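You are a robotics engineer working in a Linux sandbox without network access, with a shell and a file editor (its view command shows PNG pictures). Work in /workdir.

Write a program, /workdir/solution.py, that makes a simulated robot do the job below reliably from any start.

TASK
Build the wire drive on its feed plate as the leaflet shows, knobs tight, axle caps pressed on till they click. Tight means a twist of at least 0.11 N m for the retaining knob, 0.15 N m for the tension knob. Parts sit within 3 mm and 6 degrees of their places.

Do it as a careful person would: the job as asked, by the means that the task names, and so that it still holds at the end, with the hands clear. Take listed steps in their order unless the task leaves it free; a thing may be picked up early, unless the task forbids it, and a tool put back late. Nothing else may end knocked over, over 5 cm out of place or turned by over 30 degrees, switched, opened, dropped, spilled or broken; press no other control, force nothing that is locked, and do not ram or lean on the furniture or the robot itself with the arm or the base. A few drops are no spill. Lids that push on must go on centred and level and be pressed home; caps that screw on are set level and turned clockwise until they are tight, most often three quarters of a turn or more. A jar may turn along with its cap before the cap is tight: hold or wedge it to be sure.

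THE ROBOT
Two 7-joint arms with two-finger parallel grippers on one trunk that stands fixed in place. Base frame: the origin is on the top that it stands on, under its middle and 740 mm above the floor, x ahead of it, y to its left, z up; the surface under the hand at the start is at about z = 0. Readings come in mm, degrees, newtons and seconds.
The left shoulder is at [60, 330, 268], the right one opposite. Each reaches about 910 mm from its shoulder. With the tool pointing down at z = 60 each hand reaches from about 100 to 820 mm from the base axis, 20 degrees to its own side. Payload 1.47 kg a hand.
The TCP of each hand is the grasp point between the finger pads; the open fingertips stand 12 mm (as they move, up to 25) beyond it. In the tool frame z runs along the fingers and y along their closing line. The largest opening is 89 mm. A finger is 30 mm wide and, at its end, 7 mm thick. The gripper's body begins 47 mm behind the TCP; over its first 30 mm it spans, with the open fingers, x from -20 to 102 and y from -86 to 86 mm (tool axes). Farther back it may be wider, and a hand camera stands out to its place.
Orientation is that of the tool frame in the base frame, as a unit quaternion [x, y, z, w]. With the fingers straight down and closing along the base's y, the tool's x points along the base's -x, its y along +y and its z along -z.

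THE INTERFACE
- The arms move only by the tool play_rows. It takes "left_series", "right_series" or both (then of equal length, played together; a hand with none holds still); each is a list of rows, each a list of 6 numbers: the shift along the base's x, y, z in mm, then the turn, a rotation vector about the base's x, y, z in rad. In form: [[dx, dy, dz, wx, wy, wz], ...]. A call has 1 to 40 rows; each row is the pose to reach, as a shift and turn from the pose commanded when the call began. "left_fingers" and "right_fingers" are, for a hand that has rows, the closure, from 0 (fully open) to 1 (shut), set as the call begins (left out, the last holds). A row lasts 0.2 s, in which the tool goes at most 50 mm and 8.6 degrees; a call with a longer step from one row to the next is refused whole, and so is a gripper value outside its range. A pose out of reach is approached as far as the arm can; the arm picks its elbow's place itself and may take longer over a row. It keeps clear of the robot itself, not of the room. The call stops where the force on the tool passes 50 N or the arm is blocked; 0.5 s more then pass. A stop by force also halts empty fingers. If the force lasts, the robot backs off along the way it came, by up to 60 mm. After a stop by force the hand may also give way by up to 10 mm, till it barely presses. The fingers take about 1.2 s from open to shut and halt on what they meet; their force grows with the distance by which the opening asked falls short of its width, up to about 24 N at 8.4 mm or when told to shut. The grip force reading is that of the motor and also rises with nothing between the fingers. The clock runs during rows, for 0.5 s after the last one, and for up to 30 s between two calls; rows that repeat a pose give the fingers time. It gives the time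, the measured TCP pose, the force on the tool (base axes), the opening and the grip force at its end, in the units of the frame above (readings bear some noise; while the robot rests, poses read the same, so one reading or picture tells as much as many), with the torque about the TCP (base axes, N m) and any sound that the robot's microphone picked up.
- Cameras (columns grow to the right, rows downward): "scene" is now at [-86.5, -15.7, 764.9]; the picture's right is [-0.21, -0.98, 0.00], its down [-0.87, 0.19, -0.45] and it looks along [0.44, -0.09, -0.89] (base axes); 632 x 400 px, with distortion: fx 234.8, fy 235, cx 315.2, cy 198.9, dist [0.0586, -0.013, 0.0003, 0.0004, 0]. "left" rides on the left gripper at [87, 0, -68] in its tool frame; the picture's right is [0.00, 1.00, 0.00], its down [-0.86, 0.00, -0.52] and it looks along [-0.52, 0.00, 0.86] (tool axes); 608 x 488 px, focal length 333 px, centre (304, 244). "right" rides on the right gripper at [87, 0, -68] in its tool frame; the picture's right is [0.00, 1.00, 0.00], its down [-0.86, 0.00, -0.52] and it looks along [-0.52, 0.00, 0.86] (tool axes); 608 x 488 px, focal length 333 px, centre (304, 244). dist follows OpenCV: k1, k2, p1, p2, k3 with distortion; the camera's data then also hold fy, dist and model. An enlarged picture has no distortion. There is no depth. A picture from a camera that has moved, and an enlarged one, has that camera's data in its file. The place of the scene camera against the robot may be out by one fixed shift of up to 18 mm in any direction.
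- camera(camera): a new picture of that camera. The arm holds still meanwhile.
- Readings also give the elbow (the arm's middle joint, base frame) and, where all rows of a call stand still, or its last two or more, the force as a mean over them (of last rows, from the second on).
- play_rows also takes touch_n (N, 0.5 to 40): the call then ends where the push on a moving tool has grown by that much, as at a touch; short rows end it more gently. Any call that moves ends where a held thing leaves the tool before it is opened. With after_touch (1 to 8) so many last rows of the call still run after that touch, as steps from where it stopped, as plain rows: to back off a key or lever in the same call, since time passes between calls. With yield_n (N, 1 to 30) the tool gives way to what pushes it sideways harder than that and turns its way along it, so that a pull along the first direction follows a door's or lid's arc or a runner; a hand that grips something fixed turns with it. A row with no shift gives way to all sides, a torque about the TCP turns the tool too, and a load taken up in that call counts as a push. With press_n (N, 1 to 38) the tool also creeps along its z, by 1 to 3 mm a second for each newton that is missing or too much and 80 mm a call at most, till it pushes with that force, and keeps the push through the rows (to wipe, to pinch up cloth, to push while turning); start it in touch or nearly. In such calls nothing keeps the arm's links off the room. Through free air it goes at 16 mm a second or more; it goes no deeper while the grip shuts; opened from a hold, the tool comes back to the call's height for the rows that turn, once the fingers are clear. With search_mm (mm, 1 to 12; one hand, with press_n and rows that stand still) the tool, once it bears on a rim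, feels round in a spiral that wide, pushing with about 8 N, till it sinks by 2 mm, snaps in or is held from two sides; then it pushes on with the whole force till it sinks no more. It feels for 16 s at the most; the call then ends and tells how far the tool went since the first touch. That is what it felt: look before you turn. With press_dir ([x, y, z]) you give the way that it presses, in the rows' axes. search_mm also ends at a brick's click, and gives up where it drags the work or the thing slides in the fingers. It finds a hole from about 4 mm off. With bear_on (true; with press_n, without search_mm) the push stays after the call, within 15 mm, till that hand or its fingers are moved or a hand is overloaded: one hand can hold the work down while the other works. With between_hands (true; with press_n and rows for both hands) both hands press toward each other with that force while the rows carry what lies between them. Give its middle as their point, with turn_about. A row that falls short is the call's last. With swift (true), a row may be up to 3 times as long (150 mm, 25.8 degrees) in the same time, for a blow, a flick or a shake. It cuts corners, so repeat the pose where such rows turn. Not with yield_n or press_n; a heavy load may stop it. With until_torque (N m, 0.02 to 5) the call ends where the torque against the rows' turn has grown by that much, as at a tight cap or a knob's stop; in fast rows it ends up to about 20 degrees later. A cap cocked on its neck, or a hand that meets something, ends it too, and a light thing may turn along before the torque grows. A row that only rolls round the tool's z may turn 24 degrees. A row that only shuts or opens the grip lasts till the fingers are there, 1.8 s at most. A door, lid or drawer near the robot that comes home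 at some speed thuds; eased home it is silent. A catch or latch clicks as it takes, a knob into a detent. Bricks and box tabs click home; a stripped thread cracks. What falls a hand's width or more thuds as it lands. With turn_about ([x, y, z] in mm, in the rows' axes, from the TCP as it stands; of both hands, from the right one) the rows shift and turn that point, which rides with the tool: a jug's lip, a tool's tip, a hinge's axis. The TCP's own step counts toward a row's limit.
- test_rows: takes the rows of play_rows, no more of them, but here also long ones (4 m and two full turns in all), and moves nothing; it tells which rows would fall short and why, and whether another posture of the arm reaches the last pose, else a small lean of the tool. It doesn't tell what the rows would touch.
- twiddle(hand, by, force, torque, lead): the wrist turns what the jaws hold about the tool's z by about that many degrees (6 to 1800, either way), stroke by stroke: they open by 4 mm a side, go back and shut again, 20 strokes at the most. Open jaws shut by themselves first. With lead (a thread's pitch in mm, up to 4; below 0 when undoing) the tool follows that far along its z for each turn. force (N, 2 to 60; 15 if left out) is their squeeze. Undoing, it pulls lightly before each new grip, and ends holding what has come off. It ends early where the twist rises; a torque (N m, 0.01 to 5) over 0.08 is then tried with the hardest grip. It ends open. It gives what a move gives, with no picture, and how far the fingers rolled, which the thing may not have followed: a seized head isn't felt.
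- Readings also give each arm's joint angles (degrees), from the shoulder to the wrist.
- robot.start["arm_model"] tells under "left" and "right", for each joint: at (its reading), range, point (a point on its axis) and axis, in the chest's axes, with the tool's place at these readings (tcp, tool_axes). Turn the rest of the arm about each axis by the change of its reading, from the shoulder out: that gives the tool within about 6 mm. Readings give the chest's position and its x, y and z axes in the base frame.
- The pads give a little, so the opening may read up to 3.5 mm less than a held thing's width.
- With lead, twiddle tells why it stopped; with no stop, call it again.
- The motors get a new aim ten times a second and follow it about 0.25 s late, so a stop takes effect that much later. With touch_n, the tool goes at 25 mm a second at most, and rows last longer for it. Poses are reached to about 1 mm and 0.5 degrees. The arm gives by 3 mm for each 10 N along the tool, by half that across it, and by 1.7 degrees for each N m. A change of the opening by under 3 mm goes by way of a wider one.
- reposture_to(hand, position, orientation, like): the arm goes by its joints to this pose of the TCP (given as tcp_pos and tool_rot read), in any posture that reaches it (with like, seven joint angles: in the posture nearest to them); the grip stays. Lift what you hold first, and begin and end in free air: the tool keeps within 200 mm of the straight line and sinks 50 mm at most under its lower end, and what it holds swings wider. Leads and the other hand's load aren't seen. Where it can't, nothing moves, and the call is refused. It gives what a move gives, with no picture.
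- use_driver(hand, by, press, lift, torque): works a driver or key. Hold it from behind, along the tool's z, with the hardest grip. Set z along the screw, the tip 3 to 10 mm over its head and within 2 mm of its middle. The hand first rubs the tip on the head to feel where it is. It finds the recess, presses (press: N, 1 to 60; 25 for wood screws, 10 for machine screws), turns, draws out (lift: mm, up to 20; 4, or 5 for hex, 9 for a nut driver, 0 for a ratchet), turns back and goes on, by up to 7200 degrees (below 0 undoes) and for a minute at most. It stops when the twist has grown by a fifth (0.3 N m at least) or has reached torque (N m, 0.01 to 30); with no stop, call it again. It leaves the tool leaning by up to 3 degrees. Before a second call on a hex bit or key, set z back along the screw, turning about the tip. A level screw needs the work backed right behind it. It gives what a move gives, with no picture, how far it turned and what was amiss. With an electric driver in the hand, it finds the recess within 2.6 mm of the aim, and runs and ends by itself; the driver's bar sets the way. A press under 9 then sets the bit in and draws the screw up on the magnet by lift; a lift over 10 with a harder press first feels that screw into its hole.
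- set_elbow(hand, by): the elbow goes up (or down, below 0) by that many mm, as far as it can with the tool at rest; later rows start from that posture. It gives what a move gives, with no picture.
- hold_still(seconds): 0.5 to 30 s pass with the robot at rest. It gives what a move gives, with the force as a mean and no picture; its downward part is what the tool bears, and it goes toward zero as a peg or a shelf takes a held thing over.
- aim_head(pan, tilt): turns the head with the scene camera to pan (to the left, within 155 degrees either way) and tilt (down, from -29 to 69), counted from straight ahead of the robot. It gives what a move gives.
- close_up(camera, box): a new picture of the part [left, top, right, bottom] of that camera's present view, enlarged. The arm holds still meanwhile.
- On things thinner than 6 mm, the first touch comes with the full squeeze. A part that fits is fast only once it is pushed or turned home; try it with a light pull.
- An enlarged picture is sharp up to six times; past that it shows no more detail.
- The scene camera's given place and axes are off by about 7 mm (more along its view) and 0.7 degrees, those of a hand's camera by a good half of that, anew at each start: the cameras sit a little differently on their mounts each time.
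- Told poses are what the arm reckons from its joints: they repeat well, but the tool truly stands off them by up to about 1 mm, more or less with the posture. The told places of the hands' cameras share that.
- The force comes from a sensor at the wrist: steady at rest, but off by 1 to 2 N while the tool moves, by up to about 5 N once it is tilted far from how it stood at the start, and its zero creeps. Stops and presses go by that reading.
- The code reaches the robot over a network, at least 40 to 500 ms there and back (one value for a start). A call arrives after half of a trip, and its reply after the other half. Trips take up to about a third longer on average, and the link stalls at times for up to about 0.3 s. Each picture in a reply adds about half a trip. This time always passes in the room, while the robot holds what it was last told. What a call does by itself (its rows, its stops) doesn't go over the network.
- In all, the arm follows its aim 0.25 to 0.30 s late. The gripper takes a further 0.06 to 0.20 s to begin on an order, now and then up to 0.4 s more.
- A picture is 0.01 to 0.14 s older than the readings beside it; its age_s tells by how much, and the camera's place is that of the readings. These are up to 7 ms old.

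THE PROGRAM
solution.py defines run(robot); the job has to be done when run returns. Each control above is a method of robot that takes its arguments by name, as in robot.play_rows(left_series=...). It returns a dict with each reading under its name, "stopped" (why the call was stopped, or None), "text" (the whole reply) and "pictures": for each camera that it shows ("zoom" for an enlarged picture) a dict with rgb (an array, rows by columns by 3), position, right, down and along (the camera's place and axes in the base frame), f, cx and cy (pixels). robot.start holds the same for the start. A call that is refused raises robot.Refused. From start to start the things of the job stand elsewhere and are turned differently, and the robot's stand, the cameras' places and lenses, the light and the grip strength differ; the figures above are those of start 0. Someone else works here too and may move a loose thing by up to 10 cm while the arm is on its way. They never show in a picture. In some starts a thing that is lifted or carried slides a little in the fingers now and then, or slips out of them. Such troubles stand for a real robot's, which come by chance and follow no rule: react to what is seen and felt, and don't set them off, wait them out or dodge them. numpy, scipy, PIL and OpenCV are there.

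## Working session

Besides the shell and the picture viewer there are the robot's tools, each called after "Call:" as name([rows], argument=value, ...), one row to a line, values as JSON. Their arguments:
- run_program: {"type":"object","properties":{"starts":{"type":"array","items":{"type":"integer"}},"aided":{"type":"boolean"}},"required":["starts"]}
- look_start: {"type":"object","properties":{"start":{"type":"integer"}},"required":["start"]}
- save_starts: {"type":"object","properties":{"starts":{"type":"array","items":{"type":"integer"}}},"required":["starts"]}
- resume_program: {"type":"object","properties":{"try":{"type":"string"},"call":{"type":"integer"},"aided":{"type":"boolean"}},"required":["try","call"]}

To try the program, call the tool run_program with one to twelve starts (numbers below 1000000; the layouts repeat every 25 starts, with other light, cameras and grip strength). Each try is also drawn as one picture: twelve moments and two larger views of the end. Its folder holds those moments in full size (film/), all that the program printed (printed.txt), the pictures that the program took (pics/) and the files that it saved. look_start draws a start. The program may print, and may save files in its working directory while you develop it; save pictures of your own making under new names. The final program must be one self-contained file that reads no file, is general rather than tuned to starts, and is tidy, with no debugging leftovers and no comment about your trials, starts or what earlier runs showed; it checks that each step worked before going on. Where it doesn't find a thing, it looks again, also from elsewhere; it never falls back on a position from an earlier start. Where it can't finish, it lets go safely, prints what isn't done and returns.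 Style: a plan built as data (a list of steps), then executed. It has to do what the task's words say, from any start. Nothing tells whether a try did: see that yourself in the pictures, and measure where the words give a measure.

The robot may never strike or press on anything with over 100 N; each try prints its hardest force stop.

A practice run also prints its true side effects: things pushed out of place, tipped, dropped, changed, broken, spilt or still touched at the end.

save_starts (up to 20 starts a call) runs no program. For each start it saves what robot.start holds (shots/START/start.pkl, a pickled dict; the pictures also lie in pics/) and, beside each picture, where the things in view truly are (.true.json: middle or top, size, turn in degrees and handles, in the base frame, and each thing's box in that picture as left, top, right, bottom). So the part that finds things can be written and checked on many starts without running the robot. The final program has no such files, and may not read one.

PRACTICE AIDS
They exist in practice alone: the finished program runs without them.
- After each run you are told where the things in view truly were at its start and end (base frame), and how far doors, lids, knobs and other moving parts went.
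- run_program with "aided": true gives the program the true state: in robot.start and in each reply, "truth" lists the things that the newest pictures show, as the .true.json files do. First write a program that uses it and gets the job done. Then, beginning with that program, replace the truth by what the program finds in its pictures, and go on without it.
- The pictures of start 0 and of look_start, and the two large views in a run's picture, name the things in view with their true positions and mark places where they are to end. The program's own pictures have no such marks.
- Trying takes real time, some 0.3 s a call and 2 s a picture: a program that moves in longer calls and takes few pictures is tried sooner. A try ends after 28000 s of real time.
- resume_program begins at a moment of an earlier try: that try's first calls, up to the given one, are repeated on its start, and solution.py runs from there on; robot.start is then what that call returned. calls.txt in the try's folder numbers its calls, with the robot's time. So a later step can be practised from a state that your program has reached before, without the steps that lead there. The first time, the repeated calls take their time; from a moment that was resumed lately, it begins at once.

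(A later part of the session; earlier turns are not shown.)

```bash
cd /workdir; cat src/45_grips.py src/50_plan.py src/20_parts.py dev_tail.py dev_main.py ed.py
```

```text
# ---------------------------------------------------------------- ways to hold a part

@dataclass(eq=False)
class Grip:
    """The tool's pose in a part's frame, the part's width between the fingers, and how poor a hold that is."""
    tool: np.ndarray
    width: float
    lean: float
    gap: float             # between each finger and the part as the hand comes down
    cost: float
    firm: bool             # good for fitting the part, not only for shifting it on the bench

    @property
    def opening(self):
        return self.width + 2 * self.gap


WIDE_GAP, NARROW_GAP, RELEASE_GAP = 4.0, 2.2, 1.7
LEANS = (0, -7, 7, -14, 14, -20, 20, -26, 26, -33, 33, 45, 60)      # above 0 the camera goes up


def grips(width, place, depth, yaws=(0,), slides=(0, -5, 5, -9, 9, -13), cost=0.0):
    """Holds with the fingertips at `place`, `depth` below the top of the faces that they squeeze, or higher up."""
    found = []
    for yaw, slide, lean, rise, gap in itertools.product(yaws, slides, LEANS, (0, depth - 6), (WIDE_GAP, NARROW_GAP)):
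        lift = rise + (16 + slide) * np.sin(np.radians(abs(lean)))
        if lift < depth - 3.5 and (abs(slide) < 10 or abs(lean) >= 20):
            tool = (raised(flat(*place, yaw), lift) @ turn("y", lean) @ DOWN
                    @ frame((slide if lean < 0 else -slide, 0, -fingertip(width))))
            poorness = cost + min(abs(slide) / 9, 1) ** 2 + abs(lean) / 12 + lift / depth + 3 * (gap < WIDE_GAP)
            found.append(Grip(tool, width, lean, gap, poorness, not lean and not rise))
    return found


GUIDE_GRIPS = grips(12, (0, 0, 17), 19, (0, 180)) + grips(16, (0, 0, 24), 12, (90, 270), cost=1)
GRIPS = {LEVER: (grips(20, (19, 0, 2), 8, (0, 180), slides=(0, -5, 5))
                 + [grip for x in (3, -12, -26, 32) for grip in grips(20, (x, 0, 2), 8, (0, 180), slides=(0, -9), cost=1)]
                 + grips(10, (31.1, 0, 14), 20, range(0, 360, 30), slides=(0, -8, 8), cost=3)),
         INLET: GUIDE_GRIPS,
         CENTRE: GUIDE_GRIPS,
         OUTLET: GUIDE_GRIPS,
         GEAR: grips(39, (0, 0, 2), 8),
         PINION: grips(18, (0, 0, 13), 12),
         DRIVE_ROLLER: grips(40, (0, 0, 3), 13),
         PRESSURE_ROLLER: grips(40, (0, 0, 7.5), 8.5) + grips(40, (0, 0, 3), 13, cost=0.5),
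         CAP: grips(18, (0, 0, 3), 11),
         RETAINING_KNOB: grips(27, (0, 0, 5), 11) + grips(27, (0, 0, 2), 14, slides=(0, -5, 5), cost=1),
         TENSION_KNOB: grips(24, (0, 0, 28), 12),
         GUARD: ([grip for x in (-31, 31) for grip in grips(20, (x, 0, 12), 18, (0, 180), slides=(0,))]
                 + [grip for x in (-38, 38) for grip in grips(20, (x, 0, 12), 18, (0, 180), slides=(0,), cost=1.5)])}


def crowding(poses, opening, solids, least):
    """For each pose of the hand, a cost for coming near the solids; infinite where a gap is under `least`."""
    points, cost = spread_over(poses, hand_skin(opening)), np.zeros(len(poses))
    low, high = points.min((0, 1)), points.max((0, 1))
    for solid in solids:
        extent, middle = np.abs(solid.pose[:3, :3]) @ solid.half + 12, solid.pose[:3, 3]
        if (middle + extent > low).all() and (middle - extent < high).all():
            near = points[..., 2] < middle[2] + extent[2]
            for axis in (0, 1):
                near &= np.abs(points[..., axis] - middle[axis]) < extent[axis]
            gaps = np.full(near.shape, np.inf)
            gaps[near] = solid.distance(points[near])
            gaps = gaps.min(1)
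            cost += np.where(gaps < least, np.inf, 3 * np.exp(-(np.maximum(gaps, least) - least) / 2))
    return cost


def holds(kind, pose, grip, opening, solids, least):
    """The tool poses that give this grip on a part in this pose, each with its cost."""
    poses = [pose @ turn("z", yaw) @ grip.tool for yaw in np.arange(0, 360, kind.period or 10)]
    options = [(cost, tool) for cost, tool in zip(crowding(poses, opening, solids, least), poses) if np.isfinite(cost)]
    for rise in (15, 35) if grip.lean else ():
        if options:
            costs = crowding([drawn_back(tool, rise) for _, tool in options], opening, solids, least)
            options = list(itertools.compress(options, np.isfinite(costs)))
    return options


# ---------------------------------------------------------------- the plan

@dataclass(eq=False)
class Step:
    """One part to fit. Heights are above the plate."""
    picture: int           # its number in the leaflet
    kind: Kind
    seat: np.ndarray       # in the plate's frame
    entry: float           # where the part's underside first meets its pin or socket
    on_axle: bool = False  # the seat moves with the play of a lever
    click: bool = False
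    torque: float = 0.0    # N m
    thread: float = 0.0    # how far above its seat it rests before it is turned

    @property
    def name(self):
        side = {-1: " on the wire-in side", 0: "", 1: " on the torch side"}[int(np.sign(self.seat[0, 3]))]
        return f"step {self.picture}: {self.kind.name}{side}"


def pair(picture, kind, place, z, entry, **finish):
    return [Step(picture, kind, flat(side * place[0], place[1], z, 90 + 90 * side), entry, **finish) for side in (-1, 1)]


PLAN = [*pair(2, LEVER, PIVOT, 0, 21.8),
        Step(3, INLET, flat(-OUTER_SOCKET, WIRE_LINE, 0, 0), 10),
        Step(3, CENTRE, flat(0, WIRE_LINE, 0, 0), 10),
        Step(3, OUTLET, flat(OUTER_SOCKET, WIRE_LINE, 0, 180), 10),
        *pair(4, GEAR, SHAFT, 0, 36.2),
        Step(4, PINION, flat(*MOTOR_SHAFT, 0), 19.6),
        *pair(5, DRIVE_ROLLER, SHAFT, 10, 36.2),
        *pair(6, PRESSURE_ROLLER, AXLE, 10, 34, on_axle=True),
        *pair(7, CAP, AXLE, 27, 34, on_axle=True, click=True),
        *pair(8, RETAINING_KNOB, SHAFT, 26, 36.2, torque=0.11, thread=6.2),
        *pair(9, TENSION_KNOB, STUD, 10, 21.8, torque=0.15, thread=6.2),
        Step(10, GUARD, flat(0, GUARD_PIN[1], 0), 17.7)]


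# ---------------------------------------------------------------- the kit
# A part's own frame lies in its underside, on the axis by which it is fitted, with z up.

@dataclass(eq=False)
class Kind:
    name: str
    count: int
    period: float          # the turn after which it looks the same; 0 for round parts
    edges: np.ndarray      # the borders of its top faces
    patches: list          # points, with a weight for each colour that may show there; glare makes a top paler
    solids: list

    @property
    def height(self):
        return max(solid.pose[2, 3] + solid.half[2] for solid in self.solids)


def ring(radius, z):
    return circle(radius, z)[::2, 0]


def grid(x0, x1, y0, y1, z):
    return np.array([(x, y, z) for x in np.linspace(x0, x1, 5) for y in np.linspace(y0, y1, 3)])


def guide(name, period, noses, top, side):
    return Kind(name, 1, period, rectangle(-7.1, 7.1, -5.1, 5.1, 36, 0.8),
                [(grid(-4, 4, -2, 2, 36), top), (np.linspace((0, 0, 3), (0, 0, 18), 8), side)],
                [box(-8, 8, -6, 6, 0, 36), box(*noses, -3, 3, 15, 21)])


BLACK, BRASS = {DARK: 1, LIGHT: 0.5}, {YELLOW: 1, LIGHT: 0.85}
LEVER = Kind("pressure lever", 2, 360,
             np.concatenate([rectangle(-35.8, 41.2, -8.1, 8.1, 10), circle(4.3, 10, hole=True),
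                             circle(3.5, 10, -26, hole=True), circle(3.7, 34, 31.1)]),
             [(grid(-18, -8, -4, 4, 10), {RED: 1})], [box(-37.8, 43.2, -10, 10, 0, 10), post(5, 10, 34, 31.1)])
INLET = guide("inlet guide", 360, (0, 24), {ORANGE: 1, YELLOW: 0.7, WOOD: 0.7, OTHER: 0.7}, {ORANGE: 1, RED: 0.5})
CENTRE = guide("centre guide", 180, (-13, 13), {LIGHT: 1}, {LIGHT: 1, DARK: 1, WOOD: 1, OTHER: 1})
OUTLET = guide("outlet guide", 360, (0, 24), BRASS, {YELLOW: 1, LIGHT: 0.3, ORANGE: 0.3})
GEAR = Kind("carrier gear", 2, 0, np.concatenate([circle(18, 10), circle(5.8, 10, hole=True)]),
            [(ring(12, 10), BLACK)], [post(19.5, 0, 10)])
PINION = Kind("motor pinion", 1, 0, np.concatenate([circle(8.95, 25), circle(4.35, 25, hole=True)]),
              [(ring(6.7, 25), {LIGHT: 1})], [post(16.5, 0, 10), post(9, 10, 25)])
DRIVE_ROLLER = Kind("drive roller", 2, 0, np.concatenate([circle(19.4, 16), circle(5.8, 16, hole=True)]),
                    [(ring(11.5, 16), BRASS)], [post(20, 0, 16)])
PRESSURE_ROLLER = Kind("pressure roller", 2, 0,
                       np.concatenate([circle(19.4, 16), circle(13.9, 16, hole=True), circle(8, 16)]),
                       [(ring(16.7, 16), {LIGHT: 1, DARK: 0.9})], [post(20, 0, 16)])
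CAP = Kind("axle cap", 2, 0, circle(8, 14), [(ring(4, 14), {GREEN: 1})], [post(9, 0, 14)])
RETAINING_KNOB = Kind("retaining knob", 2, 0, circle(12.7, 16), [(ring(7, 16), BLACK)], [post(13.5, 0, 16)])
TENSION_KNOB = Kind("tension knob", 2, 0, circle(10.1, 40), [(ring(5, 40), {BLUE: 1, LIGHT: 0.3, OTHER: 0.3})],
                    [post(8, 0, 22), post(12, 22, 40)])
GUARD = Kind("gear guard", 1, 360,
             np.concatenate([rectangle(-40, 40, -8, 8, 30), circle(4.3, 30, -30, hole=True),
                             circle(4.3, 30, 30, hole=True), line((12, 11), (12, 37.8), 29.5),
                             line((12, 37.8), (-12, 37.8), 29.5), line((-12, 37.8), (-12, 11), 29.5)]),
             [(grid(-18, 18, -4, 4, 30), {YELLOW: 1, LIGHT: 0.6})], [box(-42, 42, -10, 10, 0, 30), box(-12, 12, 10, 38, 27, 29.5)])
KINDS = [LEVER, INLET, CENTRE, OUTLET, GEAR, PINION, DRIVE_ROLLER, PRESSURE_ROLLER, CAP, RETAINING_KNOB,
         TENSION_KNOB, GUARD]
NOSED = (INLET, OUTLET)    # their tops look the same either way round

# The plate's frame lies in the middle of its top: x runs to TO TORCH, y to the motor.
PLATE_HEIGHT = 50.0
SHAFT, MOTOR_SHAFT, PIVOT, STUD, GUARD_PIN = (32, -1.6), (0, -20), (63.1, 39.8), (89.1, 39.8), (30, -51)
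AXLE, WIRE_LINE, OUTER_SOCKET = (32, 39.8), 19.3, 75.0
PINS = [(side * x, y, height, radius, top)
        for (x, y), height, radius, top in ((SHAFT, 36.2, 3, 1.95), (PIVOT, 15.7, 4, 2.75), (STUD, 21.8, 3, 1.9),
                                            (GUARD_PIN, 17.7, 4, 2.75))
        for side in (-1, 1)] + [(*MOTOR_SHAFT, 19.6, 4, 2.75)]
PLATE_RIM = rectangle(-109.9, 109.9, -62.9, 62.9, 0, 3)
PLATE_OUTLINE = np.concatenate([PLATE_RIM] + [circle(5, 0.4, x, -53, hole=True) for x in (-100, 100)])
PLATE_EDGES = np.concatenate([PLATE_OUTLINE] + [circle(top, height, x, y) for x, y, height, _, top in PINS])
PLATE_SOLIDS = ([box(-112, 112, -65, 65, -PLATE_HEIGHT, 0), box(-21, 21, 65, 143, -PLATE_HEIGHT, -7)]
                + [post(radius, 0, height, x, y) for x, y, height, radius, _ in PINS]
                + [post(5, 0, 25.5, side * SHAFT[0], SHAFT[1]) for side in (-1, 1)]
                + [box(x - 11, x + 11, WIRE_LINE - 9, WIRE_LINE + 9, 0, 10) for x in (-OUTER_SOCKET, 0, OUTER_SOCKET)])


# The leaflet's frame lies in the middle of its foot, with y leading away behind it.
LEAFLET_HALF_WIDTH = 213.0
LEAFLET_SOLIDS = [box(-LEAFLET_HALF_WIDTH, LEAFLET_HALF_WIDTH, 0, 305, -8, 0).at(turn("x", 60)),
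                  box(-LEAFLET_HALF_WIDTH, LEAFLET_HALF_WIDTH, 40, 170, 0, 70)]
SHOULDERS = {"left": np.array([60.0, 330.0]), "right": np.array([60.0, -330.0])}
ROBOT_SOLIDS = ([post(radius, 0, top, *place) for place in SHOULDERS.values() for radius, top in ((64, 12), (50, 330))]
                + [post(51, 0, 60), box(-90, 35, -28, 28, 0, 330)])
KEEP_OUT = ([post(radius, low, high, x + ahead, y) for x, y in SHOULDERS.values()
             for radius, low, high, ahead in ((69, 37, 90, 13.5), (66, 90, 345, 4))] + ROBOT_SOLIDS[-2:])


# ================= DEV
import re, pickle, os, time, sys
np.set_printoptions(suppress=True, precision=2, linewidth=200)
T0=time.time()
class Spy:
    def __init__(s, robot, n=0):
        s.r=robot; s.start=robot.start; s.Refused=robot.Refused; s.n=n; s.truth=None; s.t=0
    def __getattr__(s, name):
        def f(**kw):
            s.n+=1
            try: out=getattr(s.r,name)(**kw)
            except s.Refused as e:
                log('REFUSED',name,e); raise
            s.t=out.get('t',s.t)
            if out.get('truth'): s.truth=out['truth']
            side=kw.get('hand') or ('left' if 'left_series' in kw else 'right')
            if name in('camera','close_up'): log(f'#{s.n}',name,kw['camera'])
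            elif name=='test_rows': log(f'#{s.n}',name,re.sub(r'row \d+(, \d+)+ ','',out['text'])[:170])
            else:
                rows=kw.get(side+'_series',[])
                log(f'#{s.n} t{s.t:.0f} r{time.time()-T0:.0f}',name.replace('play_rows',''),side,len(rows),np.round(rows[-1][:3],1) if rows else '',{k:(round(v,2) if isinstance(v,float) else v) for k,v in kw.items() if 'series' not in k and k not in('position','orientation','like')},
                    '->',out.get(side+'_tcp_pos'),'F',out.get(side+'_force'),'Mz',(out.get(side+'_wrist_torque') or [0,0,0])[2],'J',' '.join(str(round(j)) for j in out.get(side+'_joint angles',[])),'w',out.get(side+'_grip_width'),(out.get('stopped') or '')[:90],
                    {k:v for k,v in out.items() if not k.startswith(('left','right','chest','head','stopped')) and k not in('t','text','stopped','pictures','truth')} or '')
                if name not in('play_rows','reposture_to') or 'press_n' in kw or 'out of reach' in out['text'] or 'ound' in out['text']: log('   TEXT',' | '.join(l for l in out['text'].split('\n') if not l.startswith(('left_','right_','chest','head','t:','left joints allow','right joints allow'))))
            return out
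        return f
LOG=None
def log(*a):
    global LOG
    if LOG is None: LOG=open('log.txt','w')
    print(*a,file=LOG,flush=True)
def pose_text(p):
    return '%s yaw %.2f tilt %s'%(p[:3,3].round(2),yaw_of(p),np.degrees(p[:2,2]).round(2))
_measure=measure
NM=[0]
def measure(view,edges,pose,spread,solids=(),*a,**k):
    out,share=_measure(view,edges,pose,spread,solids,*a,**k)
    NM[0]+=1
    m=edges[:,0].mean(0)
    log('   measure',NM[0],sys._getframe(1).f_code.co_name,'d',(apply(out,m)-apply(pose,m)).round(2),'dyaw %.2f'%wrap(yaw_of(out)-yaw_of(pose)),'tilt',np.degrees(out[:2,2]).round(2),'share %.2f'%share,'n',view.sees(apply(pose,edges[:,0]),solids).sum())
    im=view.rgb.copy(); e=edges[view.sees(apply(pose,edges[:,0]),solids)]
    for p in view.project(apply(out,e[:,0])): cv2.circle(im,(int(p[0]*16),int(p[1]*16)),18,(0,255,0),-1,cv2.LINE_AA,4)
    cv2.imwrite('m%03d.jpg'%NM[0],im[...,::-1])
    return out,share
def save(job,spy):
    st=dict(n=spy.n,plate=job.plate,leaflet=job.leaflet,wood=job.bench.wood,loose=[(KINDS.index(p.kind),p.pose,p.score) for p in job.loose],done=[PLAN.index(s) for s in job.done],
            arms=[(a.camera.mount,a.camera.wood,a.plate) for a in job.arms],pics={k:{**v} for k,v in spy.start['pictures'].items()})
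    pickle.dump(st,open('state%02d.pkl'%len(job.done),'wb')); log('== state',len(job.done),'call',spy.n)
def load(robot,path):
    st=pickle.load(open(path,'rb')); spy=Spy(robot,st['n']); spy.start=dict(spy.start); spy.start['pictures']=st['pics']; job=Job(spy)
    job.plate,job.leaflet,job.bench.wood=st['plate'],st['leaflet'],st['wood']
    job.loose=[Part(KINDS[k],p,s) for k,p,s in st['loose']]; job.done=[PLAN[i] for i in st['done']]
    for a,(m,w,p) in zip(job.arms,st['arms']): a.camera.mount,a.camera.wood,a.plate=m,w,p
    return job,spy
_run=run
_carry=Job.carry_out
def carry_out(self,step):
    if not self.done: log('LOOSE',[(p.kind.name,p.place[:2].round().tolist(),round(p.score,2)) for p in self.loose],'plate',pose_text(self.plate),[a.plate is not None for a in self.arms],'leaflet',None if self.leaflet is None else pose_text(self.leaflet))
    save(self,self.robot); log('=====',step.name)
    return _carry(self,step)
Job.carry_out=carry_out
_print=print
def print(*a,**k):
    if 'file' not in k: log('PRINT',*a)
    _print(*a,**k)
def run(robot):
    _run(Spy(robot)); _print('real %.0f s'%(time.time()-T0))
def sub(p,a,b,n=1):
    p='/workdir/src/'+p; s=open(p).read()
    assert s.count(a)>=1,(p,a)
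    assert n==0 or s.count(a)==n,(p,a,s.count(a))
    open(p,'w').write(s.replace(a,b))
def between(p,a,b,new):
    p='/workdir/src/'+p; s=open(p).read(); i=s.index(a); j=s.index(b,i) if b else len(s)
    open(p,'w').write(s[:i]+new+s[j:])
```

```bash
cd /workdir; cat src/10_vision.py src/30_find.py
```

```text
# ---------------------------------------------------------------- pictures

OTHER, WOOD, RED, ORANGE, YELLOW, GREEN, BLUE, LIGHT, DARK = range(9)


@dataclass
class Camera:
    """What has been learnt about a hand camera."""
    mount: np.ndarray = field(default_factory=lambda: np.zeros(6))    # its correction: shift and turn in its own axes
    wood: np.ndarray = field(default_factory=lambda: np.array([0.28, -0.37, 4.75]))    # the bench's log colour in it


def classify(image, camera):
    """Names each pixel's colour, judged against the wood of the bench."""
    red, green, blue = cv2.split(np.log(image + 8))
    tint = np.dstack([red - green, blue - green, green])
    woody = (np.abs(tint - (0.3, -0.39, 4.8)) < (0.15, 0.17, 0.8)).all(2)
    if woody.mean() > 0.08:
        camera.wood = np.median(tint[woody][::7], axis=0)
    a, b, light = cv2.split((tint - camera.wood - (-0.23, 0.31, 0)).astype(np.float32))
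    strength, hue = np.hypot(a, b), np.degrees(np.arctan2(b, a))
    tests = {WOOD: np.hypot(a - 0.23, b + 0.31) < 0.14,
             RED: (np.abs(hue) < 22) & (strength > 0.4),
             ORANGE: (hue > -61) & (hue <= -22) & (strength > 0.64),
             YELLOW: (hue > -112) & (hue <= -61) & ((strength > 0.64) | ((strength > 0.2) & (light > 0.2) & (hue < -74))),
             GREEN: (hue > -175) & (hue <= -112) & (strength > 0.3),
             BLUE: (hue > 100) & (hue < 170) & (strength > 0.28),
             LIGHT: (strength < 0.2) & (light >= -0.05),
             DARK: (strength < 0.2) & (light < -0.05)}
    return np.select(list(tests.values()), list(tests), OTHER).astype(np.uint8)


class View:
    """A picture from a hand camera, with the fingers that stand in it."""

    def __init__(self, picture, camera, opening=FULL_OPENING):
        self.rgb = np.ascontiguousarray(np.asarray(picture["rgb"])[..., :3])
        self.smooth = cv2.GaussianBlur(self.rgb.astype(np.float32), (0, 0), 0.8)
        self.colours = classify(self.smooth, camera)
        self.f = float(picture["f"])
        self.centre = np.array([picture["cx"], picture["cy"]], float) - 0.5
        axes = np.column_stack([picture["right"], picture["down"], picture["along"]])
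        self.told = frame(picture["position"], Rotation.from_matrix(axes).as_matrix())
        self.tool = self.told @ np.linalg.inv(CAMERA_IN_TOOL)
        self.fingers = placed(fingers(opening, 1.0), self.tool)
        self.camera = camera
        self.fields = {}

    def pose(self, mount=None):
        return self.told @ twist(self.camera.mount if mount is None else mount)

    @property
    def eye(self):
        return self.pose()[:3, 3]

    def project(self, points, mount=None):
        pose = self.pose(mount)
        local = (np.asarray(points, float) - pose[:3, 3]) @ pose[:3, :3]
        return self.centre + self.f * local[..., :2] / np.maximum(local[..., 2:], 1.0)

    def on_level(self, pixels, z):
        """Where the rays through these pixels meet the height z."""
        pose = self.pose()
        rays = (np.asarray(pixels, float) - self.centre) / self.f @ pose[:3, :2].T + pose[:3, 2]
        return pose[:3, 3] + rays * ((z - pose[2, 3]) / np.minimum(rays[..., 2:], -1e-3))

    def scale(self, point):
        """Pixels per mm at this point."""
        pose = self.pose()
        return self.f / max((np.asarray(point) - pose[:3, 3]) @ pose[:3, 2], 1.0)

    def inside(self, pixels, margin=0.0):
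        size = np.array(self.rgb.shape[1::-1]) - 1
        return ((pixels >= margin) & (pixels <= size - margin)).all(-1)

    def sees(self, points, solids=()):
        return self.inside(self.project(points), 3) & ~hidden(self.fingers + list(solids), points, self.eye)

    def colour_at(self, points):
        pixels = np.round(self.project(points)).astype(int)
        inside = self.inside(pixels)
        pixels[~inside] = 0
        return np.where(inside, self.colours[pixels[..., 1], pixels[..., 0]], OTHER)

    def silhouette(self, solids):
        mask, pose = np.zeros(self.colours.shape, np.uint8), self.pose()
        for solid in solids:
            points = solid.skin(solid.radius / 2 if solid.radius else 60.0)
            points = points[(points - pose[:3, 3]) @ pose[:3, 2] > 8]
            if len(points) > 2:
                hull = cv2.convexHull(np.round(self.project(points) * 4).astype(np.int32))
                cv2.fillConvexPoly(mask, hull, 1, shift=2)
        return mask > 0

    def directions(self, shrink):
        if shrink not in self.fields:
            small = cv2.resize(self.rgb, None, fx=shrink, fy=shrink, interpolation=cv2.INTER_AREA)
            self.fields[shrink] = np.pad(direction_field(small), FIELD_BORDER)
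        return self.fields[shrink]

    def sample(self, pixels, image=None):
        image = self.smooth if image is None else image
        flat = np.asarray(pixels, np.float32).reshape(-1, 2)
        padded = np.pad(flat, ((0, -len(flat) % 256 or 256), (0, 0))).reshape(-1, 256, 2)
        out = cv2.remap(image, padded, None, cv2.INTER_LINEAR, borderMode=cv2.BORDER_REPLICATE)
        return out.reshape((-1,) + image.shape[2:])[:len(flat)].reshape(np.shape(pixels)[:-1] + image.shape[2:])


def edge_normals(view, edges, mount=None):
    """Pixels of edge points, the unit normals that lead off their face, and pixels per mm along those."""
    pixels, outward, along = view.project([edges[:, 0] + step for step in (0, 0.1 * edges[:, 1], 0.1 * edges[:, 2])], mount)
    outward, along = (outward - pixels) / 0.1, along - pixels
    normals = along[:, ::-1] * [1, -1] / (np.linalg.norm(along, axis=1, keepdims=True) + 1e-9)
    scale = (normals * outward).sum(1)
    return pixels, normals * np.where(scale < 0, -1, 1)[:, None], np.abs(scale)


def match_edges(view, edges, mount, reach):
    """Walks off the face at each edge point and finds the first clear change of colour within `reach` mm."""
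    pixels, normals, scale = edge_normals(view, edges, mount)
    span = np.maximum(reach * scale, 2.0)
    count = int(np.ceil(span.max())) + 2
    steps = np.arange(-count, count + 1.0)
    line = pixels[:, None] + steps[:, None] * normals[:, None]
    side = (normals[:, ::-1] * [1, -1])[:, None]
    colours = sum(view.sample(line + k * side) for k in (-1.2, 0.0, 1.2)) / 3
    slope = np.linalg.norm(colours[:, 2:] - colours[:, :-2], axis=2) / 2
    middle, near = slope[:, 1:-1], np.abs(steps[2:-2]) <= span[:, None]
    floor = np.maximum(MIN_EDGE_SLOPE, 0.22 * (middle * near).max(1, keepdims=True))
    peaks = near & (middle >= slope[:, :-2]) & (middle > slope[:, 2:]) & (middle > floor)
    first, rows = peaks.argmax(1), np.arange(len(edges))
    a, b, c = (slope[rows, first + k] for k in range(3))
    offset = steps[2:-2][first] + np.clip(0.5 * (a - c) / np.minimum(a - 2 * b + c, -1e-6), -0.5, 0.5)
    found = peaks.any(1) & view.inside(pixels, 3)
    return pixels + offset[:, None] * normals, normals, scale, found


def fit_edges(sightings, start, spread, reaches=(2.5, 1.8, 1.2, 0.8)):
    """Adjusts parameters until model edges lie on picture edges.

    Each sighting is (view, model); model(parameters) gives (edges in the base frame, camera correction or None).
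    `spread` says how far each parameter may be from `start`.
    Returns the parameters and, for each sighting, which of its edge points were confirmed.
    """
    start, spread = np.asarray(start, float), np.asarray(spread, float)
    x = start.copy()
    for reach in reaches:
        matches = [match_edges(view, *model(x), reach) for view, model in sightings]
        scale = np.concatenate([m[2] for m in matches])
        found = np.concatenate([m[3] for m in matches])
        noise = np.maximum(0.2 * reach * scale, 0.5)

        def misses(parameters):
            out = []
            for (view, model), (pixels, normals, _, _) in zip(sightings, matches):
                edges, mount = model(parameters)
                out.append(((view.project(edges[:, 0], mount) - pixels) * normals).sum(1))
            return np.concatenate(out)

        miss = misses(x)
        slopes = np.column_stack([(misses(x + 1e-3 * d) - miss) / 1e-3 for d in np.diag(spread)])
        step = np.zeros(len(x))
        for widen in (4, 3, 2, 1.5, 1, 1, 1, 1):
            left = (miss + slopes @ step) / (widen * noise)
            weight = found / (1 + left ** 2) ** 2 / noise ** 2 / EDGE_REDUNDANCY
            step = -np.linalg.solve((slopes.T * weight) @ slopes + np.eye(len(x)),
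                                    (slopes.T * weight) @ miss + (x - start) / spread)
        x = x + step * spread
    confirmed = found & (np.abs(misses(x)) < np.maximum(0.45 * scale, 0.9))
    return x, np.split(confirmed, np.cumsum([len(m[3]) for m in matches])[:-1])


def direction_field(rgb):
    """The direction of the colour change at each pixel, as a complex number of doubled angle and length below 1."""
    image = cv2.GaussianBlur(rgb.astype(np.float32), (0, 0), 0.7)
    dx, dy = (cv2.Sobel(image, cv2.CV_32F, *d, scale=0.125) for d in ((1, 0), (0, 1)))
    xx, yy, xy = (dx * dx).sum(2), (dy * dy).sum(2), (dx * dy).sum(2)
    return ((xx - yy + 2j * xy) / (xx + yy + 60.0)).astype(np.complex64)


def search_edges(view, edges, poses, radius, resolution=1.3):
    """Slides the edges, in each of the poses, over the picture by up to `radius` mm. Gives the best pose and its score."""
    middle = edges[:, 0].mean(0)
    anchor = apply(poses[0], middle)
    shrink = 1 / max(1.0, np.round(2 * view.scale(anchor) / resolution) / 2)
    field = view.directions(shrink)
    reach = min(int(np.ceil(radius * view.scale(anchor) * shrink)), FIELD_BORDER)
    side = 2 * reach + 1
    best = (-1.0, poses[0])
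    for pose in poses:
        pixels, normals, _ = edge_normals(view, moved(pose, edges))
        corners = np.round((pixels + 0.5) * shrink - 0.5).astype(int) - reach + FIELD_BORDER
        usable = view.inside(pixels) & (corners >= 0).all(1) & (corners + side <= field.shape[::-1]).all(1)
        if not usable.any():
            continue
        windows = np.lib.stride_tricks.sliding_window_view(field, (side, side))[corners[usable, 1], corners[usable, 0]]
        wanted = ((normals[usable, 0] - 1j * normals[usable, 1]) ** 2).astype(np.complex64)
        scores = (wanted @ windows.reshape(len(wanted), -1)).real / max(usable.sum(), 0.6 * len(edges))
        if scores.max() > best[0]:
            row, column = divmod(scores.argmax(), side)
            here = apply(pose, middle)
            there = view.on_level(view.project(here) + (np.array([column, row]) - reach) / shrink, here[2])
            best = (float(scores.max()), frame(there - here) @ pose)
    return best[1], best[0]


# ---------------------------------------------------------------- finding things

@dataclass(eq=False)
class Part:
    kind: Kind
    pose: np.ndarray
    score: float = 0.0
    nose: float = 0.0      # the evidence that a guide points the way that its pose says

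    @property
    def solids(self):
        return placed(self.kind.solids, self.pose)

    @property
    def place(self):
        return self.pose[:3, 3]


def blobs(view, mask, z, smallest, largest):
    """The middle, at height z, and the radius of each patch of the mask whose area in mm2 is in this range."""
    count, _, stats, middles = cv2.connectedComponentsWithStats(mask.astype(np.uint8))
    for index in range(1, count):
        middle = view.on_level(middles[index], z)
        scale = view.scale(middle)
        if smallest < stats[index, cv2.CC_STAT_AREA] / scale ** 2 < largest and scale > 0.45:
            yield middle, max(stats[index, 2:4]) / scale / 2


def find_plate(views):
    """The plate's pose from its outline and its two screws, or None."""
    best = (None, 0.5)
    for view in views:
        grey = np.isin(view.colours, (LIGHT, DARK)) & ~view.silhouette(view.fingers + ROBOT_SOLIDS)
        grey = cv2.morphologyEx(grey.astype(np.uint8), cv2.MORPH_OPEN, np.ones((9, 9)))
        for middle, _ in blobs(view, grey, PLATE_HEIGHT, 9000, 45000):
            pose, _ = search_edges(view, PLATE_OUTLINE, [flat(*middle, yaw) for yaw in range(-180, 0, 3)], 45, 0.5)
            for flip in (0, 180):
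                start = pose @ turn("z", flip)
                for span, radius in ((4, 12), (1, 4)):
                    turns = [start @ turn("z", a) for a in np.linspace(-span, span, 7)]
                    start, score = search_edges(view, PLATE_EDGES, turns, radius)
                screws = apply(start, [(-100, -53, 2), (100, -53, 2)])
                score += 0.1 * (view.colour_at(screws) == DARK)[view.sees(screws)].sum()
                if score > best[1]:
                    best = (start, score)
    return best[0]


class Bench:
    """A map of where bare wood has been seen."""
    CELL, ORIGIN, SHAPE = 4.0, np.array([-100.0, -1000.0]), (250, 500)

    def __init__(self):
        self.cells = np.stack(np.meshgrid(*map(np.arange, self.SHAPE), indexing="ij"), -1) * self.CELL + self.ORIGIN
        self.wood = np.zeros(self.SHAPE, bool)

    def add(self, view):
        bare = cv2.erode((view.colours == WOOD).astype(np.uint8), np.ones((3, 3))).astype(np.float32)
        pixels = view.project(np.dstack([self.cells, np.zeros(self.SHAPE)]))
        self.wood |= view.inside(pixels) & (view.sample(pixels, bare) > 0.5)

    def bare(self, points):
        index = np.clip(np.round((points[..., :2] - self.ORIGIN) / self.CELL).astype(int), 0, np.array(self.SHAPE) - 1)
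        return self.wood[index[..., 0], index[..., 1]]

    def find_leaflet(self, plate):
        """The leaflet's foot: a straight border of the wood, somewhere behind the plate."""
        along = np.linspace(-1, 1, 22) * (LEAFLET_HALF_WIDTH - 8)
        covered = [(x, y, 0) for x in along for y in (5, 15)]
        free = ([(x, y, 0) for x in along for y in (-5, -15)]
                + [(side * (LEAFLET_HALF_WIDTH + x), 6, 0) for side in (-1, 1) for x in (8, 16, 24, 32)])
        places = apply(plate, [(x, y, 0) for x in range(-200, 201, 5) for y in range(150, 451, 3)])[:, :2]
        best = (-np.inf, None)
        for yaw in yaw_of(plate) + np.arange(-30, 30.1, 1.0):
            front, back = (self.bare(places[:, None] + apply(turn("z", yaw), p)[:, :2]).sum(1) for p in (free, covered))
            index = (front - back).argmax()
            best = max(best, (front[index] - back[index], flat(*places[index], 0, yaw)), key=lambda pair: pair[0])
        return best[1] if best[0] > 0.4 * len(free) else None


def turnings(kind, pose, step=5.0):
    """The part's poses at all distinct turns about the middle of its top."""
    middle = frame(kind.edges[:, 0].mean(0) * (1, 1, 0))
    period = 180 if kind in NOSED else kind.period
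    return [pose @ middle @ turn("z", yaw) @ np.linalg.inv(middle) for yaw in np.arange(0, max(period, 1), step)]


def colour_share(view, kind, pose, solids=()):
    """How well the colours that show on a part in this pose suit its kind."""
    share = 1.0
    for index, (points, weights) in enumerate(kind.patches):
        points = apply(pose, points)
        colours = view.colour_at(points)[view.sees(points, solids)]
        share *= np.mean([weights.get(colour, 0.0) for colour in colours]) if len(colours) else 0.8 * bool(index)
    return float(share)


def on_wood(view, part):
    """Whether bare bench shows round the part."""
    points = apply(part.pose, ring(np.abs(part.kind.edges[:, 0, :2]).max() + 14, 0))
    return (view.colour_at(points) == WOOD).mean() > 0.15


def nose_evidence(view, part, solids):
    """Up to 1 where a guide's nose shows on the side on which its pose has it, down to -1 for the other side."""
    body = [box(-10, 10, -8, 8, -1, 37).at(part.pose)]
    bright = np.isin(view.colours, (ORANGE, YELLOW)) & ~view.silhouette(body)
    bright = cv2.dilate(bright.astype(np.uint8), np.ones(2 * [2 * int(2.5 * view.scale(part.place)) + 1]))
    shares = []
    for side in (1, -1):
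        points = apply(part.pose, [(side * x, 0, 18) for x in range(12, 23)])
        points = points[view.sees(points, solids + body)]
        if len(points) < 4:
            return 0.0
        shares.append(view.sample(view.project(points), bright).mean())
    return shares[0] - shares[1]


def orient(part, views, solids):
    """Turns a guide's pose to the side on which these views, with those before them, show its nose."""
    for view in views if part.kind in NOSED else ():
        rating = rate(view, part, solids, 5.0)
        part.nose += nose_evidence(view, rating, solids) if rating and rating.score > 0.4 else 0.0
    if part.nose < 0:
        part.pose, part.nose = part.pose @ turn("z", 180), -part.nose


def rate(view, part, solids, radius, turns=(0,)):
    """The part's best pose nearby in this view with its score, or None where too little of it is in view."""
    kind = part.kind
    seen = view.sees(apply(part.pose, kind.edges[:, 0]), solids)
    if seen.mean() < 0.45 or view.scale(part.place) < 0.55:
        return None
    pose, score = search_edges(view, kind.edges[seen], [part.pose @ turn("z", a) for a in turns], radius)
    return Part(kind, pose, score * colour_share(view, kind, pose, solids))


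def candidates(view, solids):
    """Upright parts that patches of colour in this view might be."""
    free = ~view.silhouette(view.fingers + solids)
    for kind in KINDS:
        top = kind.edges[:, 0].mean(0)
        size = np.ptp(kind.edges[:, 0, :2], axis=0)
        for colour in (colour for colour, weight in kind.patches[0][1].items() if weight > 0.8):
            for middle, radius in blobs(view, (view.colours == colour) & free, top[2], 0.2 * size.prod(), 6 * size.prod() + 900):
                pose, score = search_edges(view, kind.edges, turnings(kind, frame(middle - top)),
                                           max(8.0, radius - size.min() / 4))
                part = Part(kind, pose, score * colour_share(view, kind, pose, solids))
                if part.score > 0.35 and on_wood(view, part) and distance(solids, raised(pose, 5)[None, :3, 3])[0] > 4:
                    yield part


def overlap(a, b):
    def probes(part):
        return np.vstack([[solid.pose[:3, 3], *solid.skin(4.0)] for solid in part.solids])

    return np.linalg.norm(a.place - b.place) < 100 and min(distance(a.solids, probes(b)).min(),
                                                           distance(b.solids, probes(a)).min()) < -1.5


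def find_parts(views, solids, region):
    """The upright loose parts that these views agree on, the surest first."""
    guesses = []
    found = [part for view in views for part in candidates(view, solids) if region(part.place)]
    for part in sorted(found, key=lambda part: -part.score):
        if not any(other.kind is part.kind and np.linalg.norm(other.place - part.place) < 6 for other in guesses):
            guesses.append(part)
    for part in guesses:
        ratings = [rating for view in views if (rating := rate(view, part, solids, 4.0))]
        scores = sorted((rating.score for rating in ratings), reverse=True)[:max(2, len(ratings) * 2 // 3)]
        part.score = (1 + 0.1 * np.log(len(part.kind.edges) / 40)) * sum(scores) / (len(scores) + 0.15)
    parts = []
    for part in sorted(guesses, key=lambda part: -part.score):
        if part.score > 0.45 and not any(overlap(part, other) for other in parts):
            view = max(views, key=lambda view: view.scale(part.place) * view.sees(apply(part.pose, part.kind.edges[:, 0]), solids).mean() ** 2)
            pose, share = measure(view, part.kind.edges, part.pose, lying_flat(part.kind, 2), solids, 3, (-4, -2, 0, 2, 4))
            parts.append(Part(part.kind, pose if share > 0.5 else part.pose, part.score))
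    return parts


# ---------------------------------------------------------------- measuring things

def lying_flat(kind, doubt):
    """The doubt in the pose of a part that stands on a level surface."""
    return doubt, doubt, 0, 0, 0, 3.0 if kind.period else 0


def measure(view, edges, pose, spread, solids=(), radius=0.0, turns=(0,), reaches=(1.8, 1.2, 0.8, 0.6)):
    """Fits the pose of a thing that is roughly known. Gives it with the share of its visible edges that agree.

    `spread` is the doubt in its three shifts and three turns, along the axes of the base.
    """
    edges = edges[view.sees(apply(pose, edges[:, 0]), solids)]
    if len(edges) < 8:
        return pose, 0.0
    if radius:
        pose, _ = search_edges(view, edges, [pose @ turn("z", a) for a in turns], radius, 2.5)
    middle = frame(apply(pose, edges[:, 0].mean(0)))

    def adjusted(values):
        return middle @ twist(values) @ np.linalg.inv(middle) @ pose

    values, (confirmed,) = fit_edges([(view, lambda x: (moved(adjusted(x), edges), None))], np.zeros(6),
                                     np.maximum(spread, 1e-3), reaches)
    return adjusted(values), float(confirmed.mean())


def calibrate(views, plate):
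    """The camera's mount and the plate's pose, from views of the bare plate from several sides. Or None."""
    marks, sightings = np.array([(x, y, z) for x in (-100, 100) for y in (-60, 60) for z in (0, 20)]), []
    for view in views:
        solids = placed(PLATE_SOLIDS, plate)
        edges = PLATE_EDGES[view.sees(apply(plate, PLATE_EDGES[:, 0]), solids)]
        pose, _ = max((search_edges(view, edges, [raised(plate, z) @ turn("z", a) for a in np.arange(-2, 2.1)], 20, 1.0)
                       for z in range(-12, 13, 4)), key=lambda pair: pair[1])
        for model, reaches in ((PLATE_RIM, (7, 6, 5, 4, 3)), (PLATE_EDGES, (2.5, 1.8, 1.2))):
            pose, share = measure(view, model, pose, (4, 4, 4, 0.7, 0.7, 1), placed(PLATE_SOLIDS, pose), reaches=reaches)
        if share > 0.55:
            edges = PLATE_EDGES[view.sees(apply(pose, PLATE_EDGES[:, 0]), placed(PLATE_SOLIDS, pose))]
            sightings.append((view, edges, view.project(apply(pose, marks))))
    if len(sightings) < 3:
        return None

    def plate_of(x):
        return plate @ flat(x[6], x[7], 0, x[8])

    spread = np.array([5, 5, 7, 0.6, 0.6, 0.6, 10, 10, 2])
    rough = least_squares(lambda x: np.concatenate(
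        [(view.project(apply(plate_of(x), marks), x[:6]) - pixels).ravel() for view, _, pixels in sightings] + [x / spread]),
        np.zeros(9), loss="soft_l1").x
    x, confirmed = fit_edges([(view, lambda x, edges=edges: (moved(plate_of(x), edges), x[:6]))
                              for view, edges, _ in sightings], rough, spread, (3, 2.5, 1.8, 1.2, 1.0))
    return (x[:6], plate_of(x)) if np.concatenate(confirmed).mean() > 0.55 else None
```

```bash
cd /workdir; ls runs | tail -30 | tr '\n' ' '; grep -n "step 7" -A48 runs/031_start7/log.txt | sed -n 1,75p | cut -c1-260
```

```text
022_start0 023_start0 024_start0 025_start0 026_start0 027_start0 028_start0 029_start0 030_start0 031_start1 031_start4 031_start7 032_start7 033_start7 034_start10 034_start11 034_start2 034_start3 034_start5 034_start6 034_start8 034_start9 035_start12 035_start13 035_start14 035_start15 035_start16 035_start17 035_start18 035_start19 477:===== step 7: axle cap on the wire-in side
478-   choice right cost 2.0 grip 0.0 [ 454.45 -318.5    28.3 ] yaw 180.00 tilt [-0. -0.] [290.13  22.23 105.3 ] yaw -99.92 tilt [-0. -0.]
479-#302 test_rows every row is in reach
480-#303 test_rows every row is in reach
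481-#304 t499 r841  right 10 [ 157.  -276.7   -8.2] {'right_fingers': 0.71} -> [455.1, -318.6, 144.6] F [0.4, -0.5, -0.2] Mz -0.01 J 17 -8 -16 140 -3 47 4 w 26.4  
482-#305 camera right
483-   measure 113 pick d [-0.08 -0.09  0.  ] dyaw 0.00 tilt [0. 0.] share 0.82 n 40
484-#306 t501 r846  right 6 [  0.1  -0.5 -77.6] {} -> [455.6, -319.3, 66.5] F [0.2, -0.5, -0.1] Mz -0.01 J 17 3 -15 144 1 33 1 w 26.4  
485-#307 close_up right
486-   measure 114 pick d [-0.43 -0.48  0.  ] dyaw -0.00 tilt [ 0. -0.] share 0.97 n 40
487-#308 t503 r850  right 5 [ -1.1  -0.3 -23.7] {} -> [454.2, -319.4, 43.3] F [0.1, -0.5, 0.0] Mz -0.01 J 17 7 -15 144 4 29 -1 w 26.4  
488-#309 t504 r852  right 4 [  0.3  -0.2 -15.5] {'touch_n': 5} -> [454.6, -319.4, 27.3] F [0.3, -0.5, -0.2] Mz -0.01 J 16 10 -14 145 6 26 -3 w 26.4  
489-#310 t506 r853  right 1 [0. 0. 0.] {'right_fingers': 1.0} -> [454.5, -319.4, 27.4] F [0.1, -0.3, -0.2] Mz -0.01 J 16 10 -14 145 6 25 -3 w 17.2  
490-#311 close_up right
491-   measure 115 pick d [-0.37 -0.38  0.  ] dyaw 0.00 tilt [ 0. -0.] share 1.00 n 34
492-#312 t508 r860  right 7 [  0.   0. 118.] {} -> [454.3, -319.5, 146.1] F [0.2, -0.6, -0.4] Mz -0.02 J 16 -8 -15 140 -3 48 4 w 17.2  
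493-#313 t511 r866  right 13 [-163.9  341.6   -0.5] {} -> [290.4, 21.9, 144.7] F [0.2, -0.7, -0.5] Mz -0.01 J 44 -3 13 135 1 47 -24 w 17.2  
494-#314 close_up right
495-   measure 116 sight d [-0.76 -0.17  0.11] dyaw 0.01 tilt [-0. -0.] share 0.92 n 48
496-   measure 117 sight d [0.83 0.51 0.  ] dyaw 0.00 tilt [-0.  0.] share 1.00 n 18
497-   measure 118 sight d [-0.42 -0.46  0.25] dyaw 0.00 tilt [-0.04 -0.1 ] share 0.97 n 33
498-#315 t513 r873  right 5 [  0.5   1.  -24.2] {} -> [291.0, 23.0, 120.7] F [0.2, -0.5, -0.2] Mz -0.01 J 44 0 13 136 0 43 -23 w 17.2  
499-#316 t515 r876  right 5 [-0.1 -0.1 -7.2] {} -> [291.7, 23.0, 113.6] F [0.0, -0.5, -0.2] Mz -0.01 J 44 1 13 137 0 42 -23 w 17.2  
500-#317 t517 r879  right 4 [  0.    0.  -11.1] {'touch_n': 8} -> [292.1, 23.4, 110.5] F [0.2, -0.5, -0.4] Mz -0.01 J 44 1 13 137 0 42 -23 w 17.2 stopped in row 4 (right hand): the force on the tool changed by as much as was asked; the  
501:   SHORT step 7: axle cap on the wire-in side 6.0 lateral [1.2  0.49] 
502-#318 t518 r881  right 5 [ 0.   0.  34.9] {} -> [291.0, 23.0, 145.1] F [0.3, -0.3, -0.4] Mz -0.02 J 43 -3 13 135 1 48 -24 w 17.2  
503-#319 t520 r883  right 3 [-0.2 -0.4  0.3] {} -> [291.0, 23.0, 145.0] F [0.2, -0.5, -0.3] Mz -0.01 J 43 -3 13 135 1 48 -24 w 17.2  
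504-#320 close_up right
505-   measure 119 sight d [-0.53 -0.04  0.03] dyaw -0.01 tilt [0. 0.] share 0.96 n 48
506-   measure 120 sight d [0.86 0.53 0.  ] dyaw 0.00 tilt [0. 0.] share 1.00 n 18
507-   measure 121 sight d [ 0.22 -0.22  0.28] dyaw 0.00 tilt [0.02 0.15] share 0.53 n 34
508-#321 t522 r889  right 5 [ -0.1   0.3 -24.9] {} -> [291.1, 22.8, 120.9] F [0.3, -0.4, -0.6] Mz -0.01 J 43 0 13 137 1 43 -24 w 17.2  
509-#322 t523 r891  right 5 [-0.2  0.5 -7.8] {} -> [290.2, 23.3, 113.3] F [0.1, -0.5, -0.3] Mz 0.0 J 43 1 14 137 0 42 -23 w 17.2  
510-#323 t525 r894  right 4 [  0.    0.  -11.2] {'touch_n': 8} -> [290.9, 22.7, 103.5] F [-0.7, -2.9, 3.9] Mz -0.01 J 43 2 14 137 0 40 -23 w 17.2  
511-#324 t526 r898  right 8 [  0.   0. -15.] {'touch_n': 16} -> [291.1, 23.1, 100.9] F [0.0, -1.3, 0.9] Mz -0.02 J 43 2 14 137 -1 40 -23 w 17.2 stopped in row 6 (right hand): the force on the tool changed by as much as was asked; the  {'heard': 'snap'}
512:   SHORT step 7: axle cap on the wire-in side -3.2 lateral [ 0.16 -0.16] snap
513-#325 t528 r901  right 3 [-1.  -0.4  3.5] {} -> [290.1, 23.4, 103.8] F [0.2, -0.6, -0.4] Mz -0.01 J 43 2 14 138 0 40 -23 w 17.2  {'heard': 'pop'}
514-#326 t529 r903  right 1 [0. 0. 0.] {'right_fingers': 0.76} -> [290.1, 23.4, 103.8] F [-0.1, -0.5, -0.1] Mz -0.01 J 43 2 14 138 0 40 -23 w 22.0  
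515-#327 t531 r905  right 5 [ 0.   0.  50.7] {} -> [289.6, 23.2, 155.0] F [0.2, -0.6, -0.4] Mz -0.01 J 43 -4 14 134 2 49 -24 w 22.0  
516-#328 close_up right
517-   measure 122 is_seated d [-0.08  0.2  -0.  ] dyaw -0.00 tilt [0. 0.] share 0.88 n 40
518:   SEATED step 7: axle cap on the wire-in side [-0.08  0.2 ] -0.0 0.88
519-== state 13 call 328
520:===== step 7: axle cap on the torch side
521-   choice left cost 6.6 grip 3.6 [ 99.58 243.04  32.93] yaw 114.00 tilt [-12.69  28.51]
522-#329 t542 r923  right 34 [-315.6 -845.8  174.5] {} -> [-25.8, -822.7, 329.8] F [0.1, -0.5, -0.3] Mz -0.01 J -40 9 -65 96 8 81 -6 w 22.0  
523-#330 t544 r927 reposture_to right 0  {'hand': 'right'} -> [-25.8, -822.4, 330.3] F [0.3, -0.7, -0.3] Mz -0.02 J -96 4 -4 96 0 80 0 w 22.0  
524-#331 test_rows left hand would fall short: (row 35: the arm would meet the robot's body; short by 10.0 mm and 0.0 degrees; another posture of the arm reaches the last pose)
525-   choice left cost 11.3 grip 3.6 [101.04 243.85  32.93] yaw 124.00 tilt [-17.45  25.87]
526-#332 test_rows left hand would fall short: (row 35: the arm would meet the robot's body; short by 13.0 mm and 0.0 degrees; another posture of the arm reaches the last pose)
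527-   choice left cost 12.5 grip 3.6 [ 98.   242.5   32.93] yaw 104.00 tilt [-7.55 30.28]
528-#333 test_rows every row is in reach
529-#334 test_rows every row is in reach
530-#335 t553 r942  left 37 [ 125.  -581.  -185.1] {'left_fingers': 0.71} -> [98.6, 242.7, 145.5] F [-1.0, -0.5, -0.7] Mz -0.12 J 20 -65 52 165 25 100 -43 w 26.0  
531-#336 camera left
532-   measure 123 pick d [ 0.29 -0.36  0.  ] dyaw 0.00 tilt [0. 0.] share 0.47 n 40
533-#337 t554 r947  left 6 [ -0.1  -0.3 -73. ] {} -> [97.9, 242.2, 104.7] F [-0.9, -0.4, -1.2] Mz -0.11 J 19 -62 60 168 32 92 -42 w 26.0  
534-   TEXT left hand out of reach, approached as far as the arm can: row 3 (row 3: the arm would meet the robot's body; short by 14.0 mm and 0.0 degrees)
535:PRINT step 7: axle cap on the torch side: the left hand fell short
536-#338 t556 r949  left 1 [0. 0. 0.] {'left_fingers': 0.67} -> [97.9, 242.2, 104.5] F [-0.7, -0.4, -0.6] Mz -0.1 J 19 -62 60 168 32 92 -42 w 30.0  
537-#339 t558 r951  left 5 [ 0.   0.  51.1] {} -> [97.9, 242.2, 155.4] F [-0.3, -0.2, -0.9] Mz -0.06 J 24 -62 47 164 21 99 -38 w 30.0  
538:PRINT step 7: axle cap on the torch side: there is no way to hold the axle cap
539-#340 t562 r959  left 1 [0. 0. 0.] {'left_fingers': 0.62} -> [97.9, 242.2, 155.3] F [-0.3, -0.2, -0.8] Mz -0.07 J 24 -62 47 164 21 99 -38 w 34.0  
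540-#341 t564 r960  left 3 [0.  0.  0.3] {} -> [97.9, 242.2, 155.3] F [-0.3, -0.2, -1.0] Mz -0.07 J 24 -62 47 164 21 99 -38 w 34.0  
541-#342 test_rows every row is in reach
542-#343 t567 r963  left 10 [  66.1 -154.6   75.3] {'left_fingers': 0.0} -> [164.6, 87.3, 231.5] F [-0.5, -0.4, -0.9] Mz 0.05 J 21 -72 34 161 41 76 -37 w 88.8  
543-#344 camera left
544-   measure 124 find_parts d [ 2.17  3.7  -0.  ] dyaw 2.00 tilt [ 0. -0.] share 0.80 n 25
545-   measure 125 find_parts d [ 0.87 -0.05  0.  ] dyaw -4.00 tilt [-0. -0.] share 0.57 n 63
546-   measure 126 find_parts d [1.13 0.42 0.  ] dyaw -1.30 tilt [-0.  0.] share 0.36 n 113
547-   measure 127 find_parts d [-0.39  0.01  0.  ] dyaw 2.00 tilt [ 0. -0.] share 0.85 n 40
548-   measure 128 find_parts d [-2.7   3.86  0.  ] dyaw 4.07 tilt [-0. -0.] share 0.56 n 27
549:PRINT step 7: axle cap on the torch side: there is no way to hold the axle cap
550-#345 t571 r974  left 1 [0. 0. 0.] {'left_fingers': 0.0} -> [164.5, 87.4, 231.4] F [-0.5, -0.6, -0.9] Mz 0.06 J 21 -72 34 161 41 76 -37 w 88.8  
551-#346 t573 r977  left 3 [0. 0. 0.] {} -> [164.5, 87.4, 231.4] F [-0.5, -0.3, -0.9] Mz 0.05 J 21 -72 34 161 41 76 -37 w 88.8  
```

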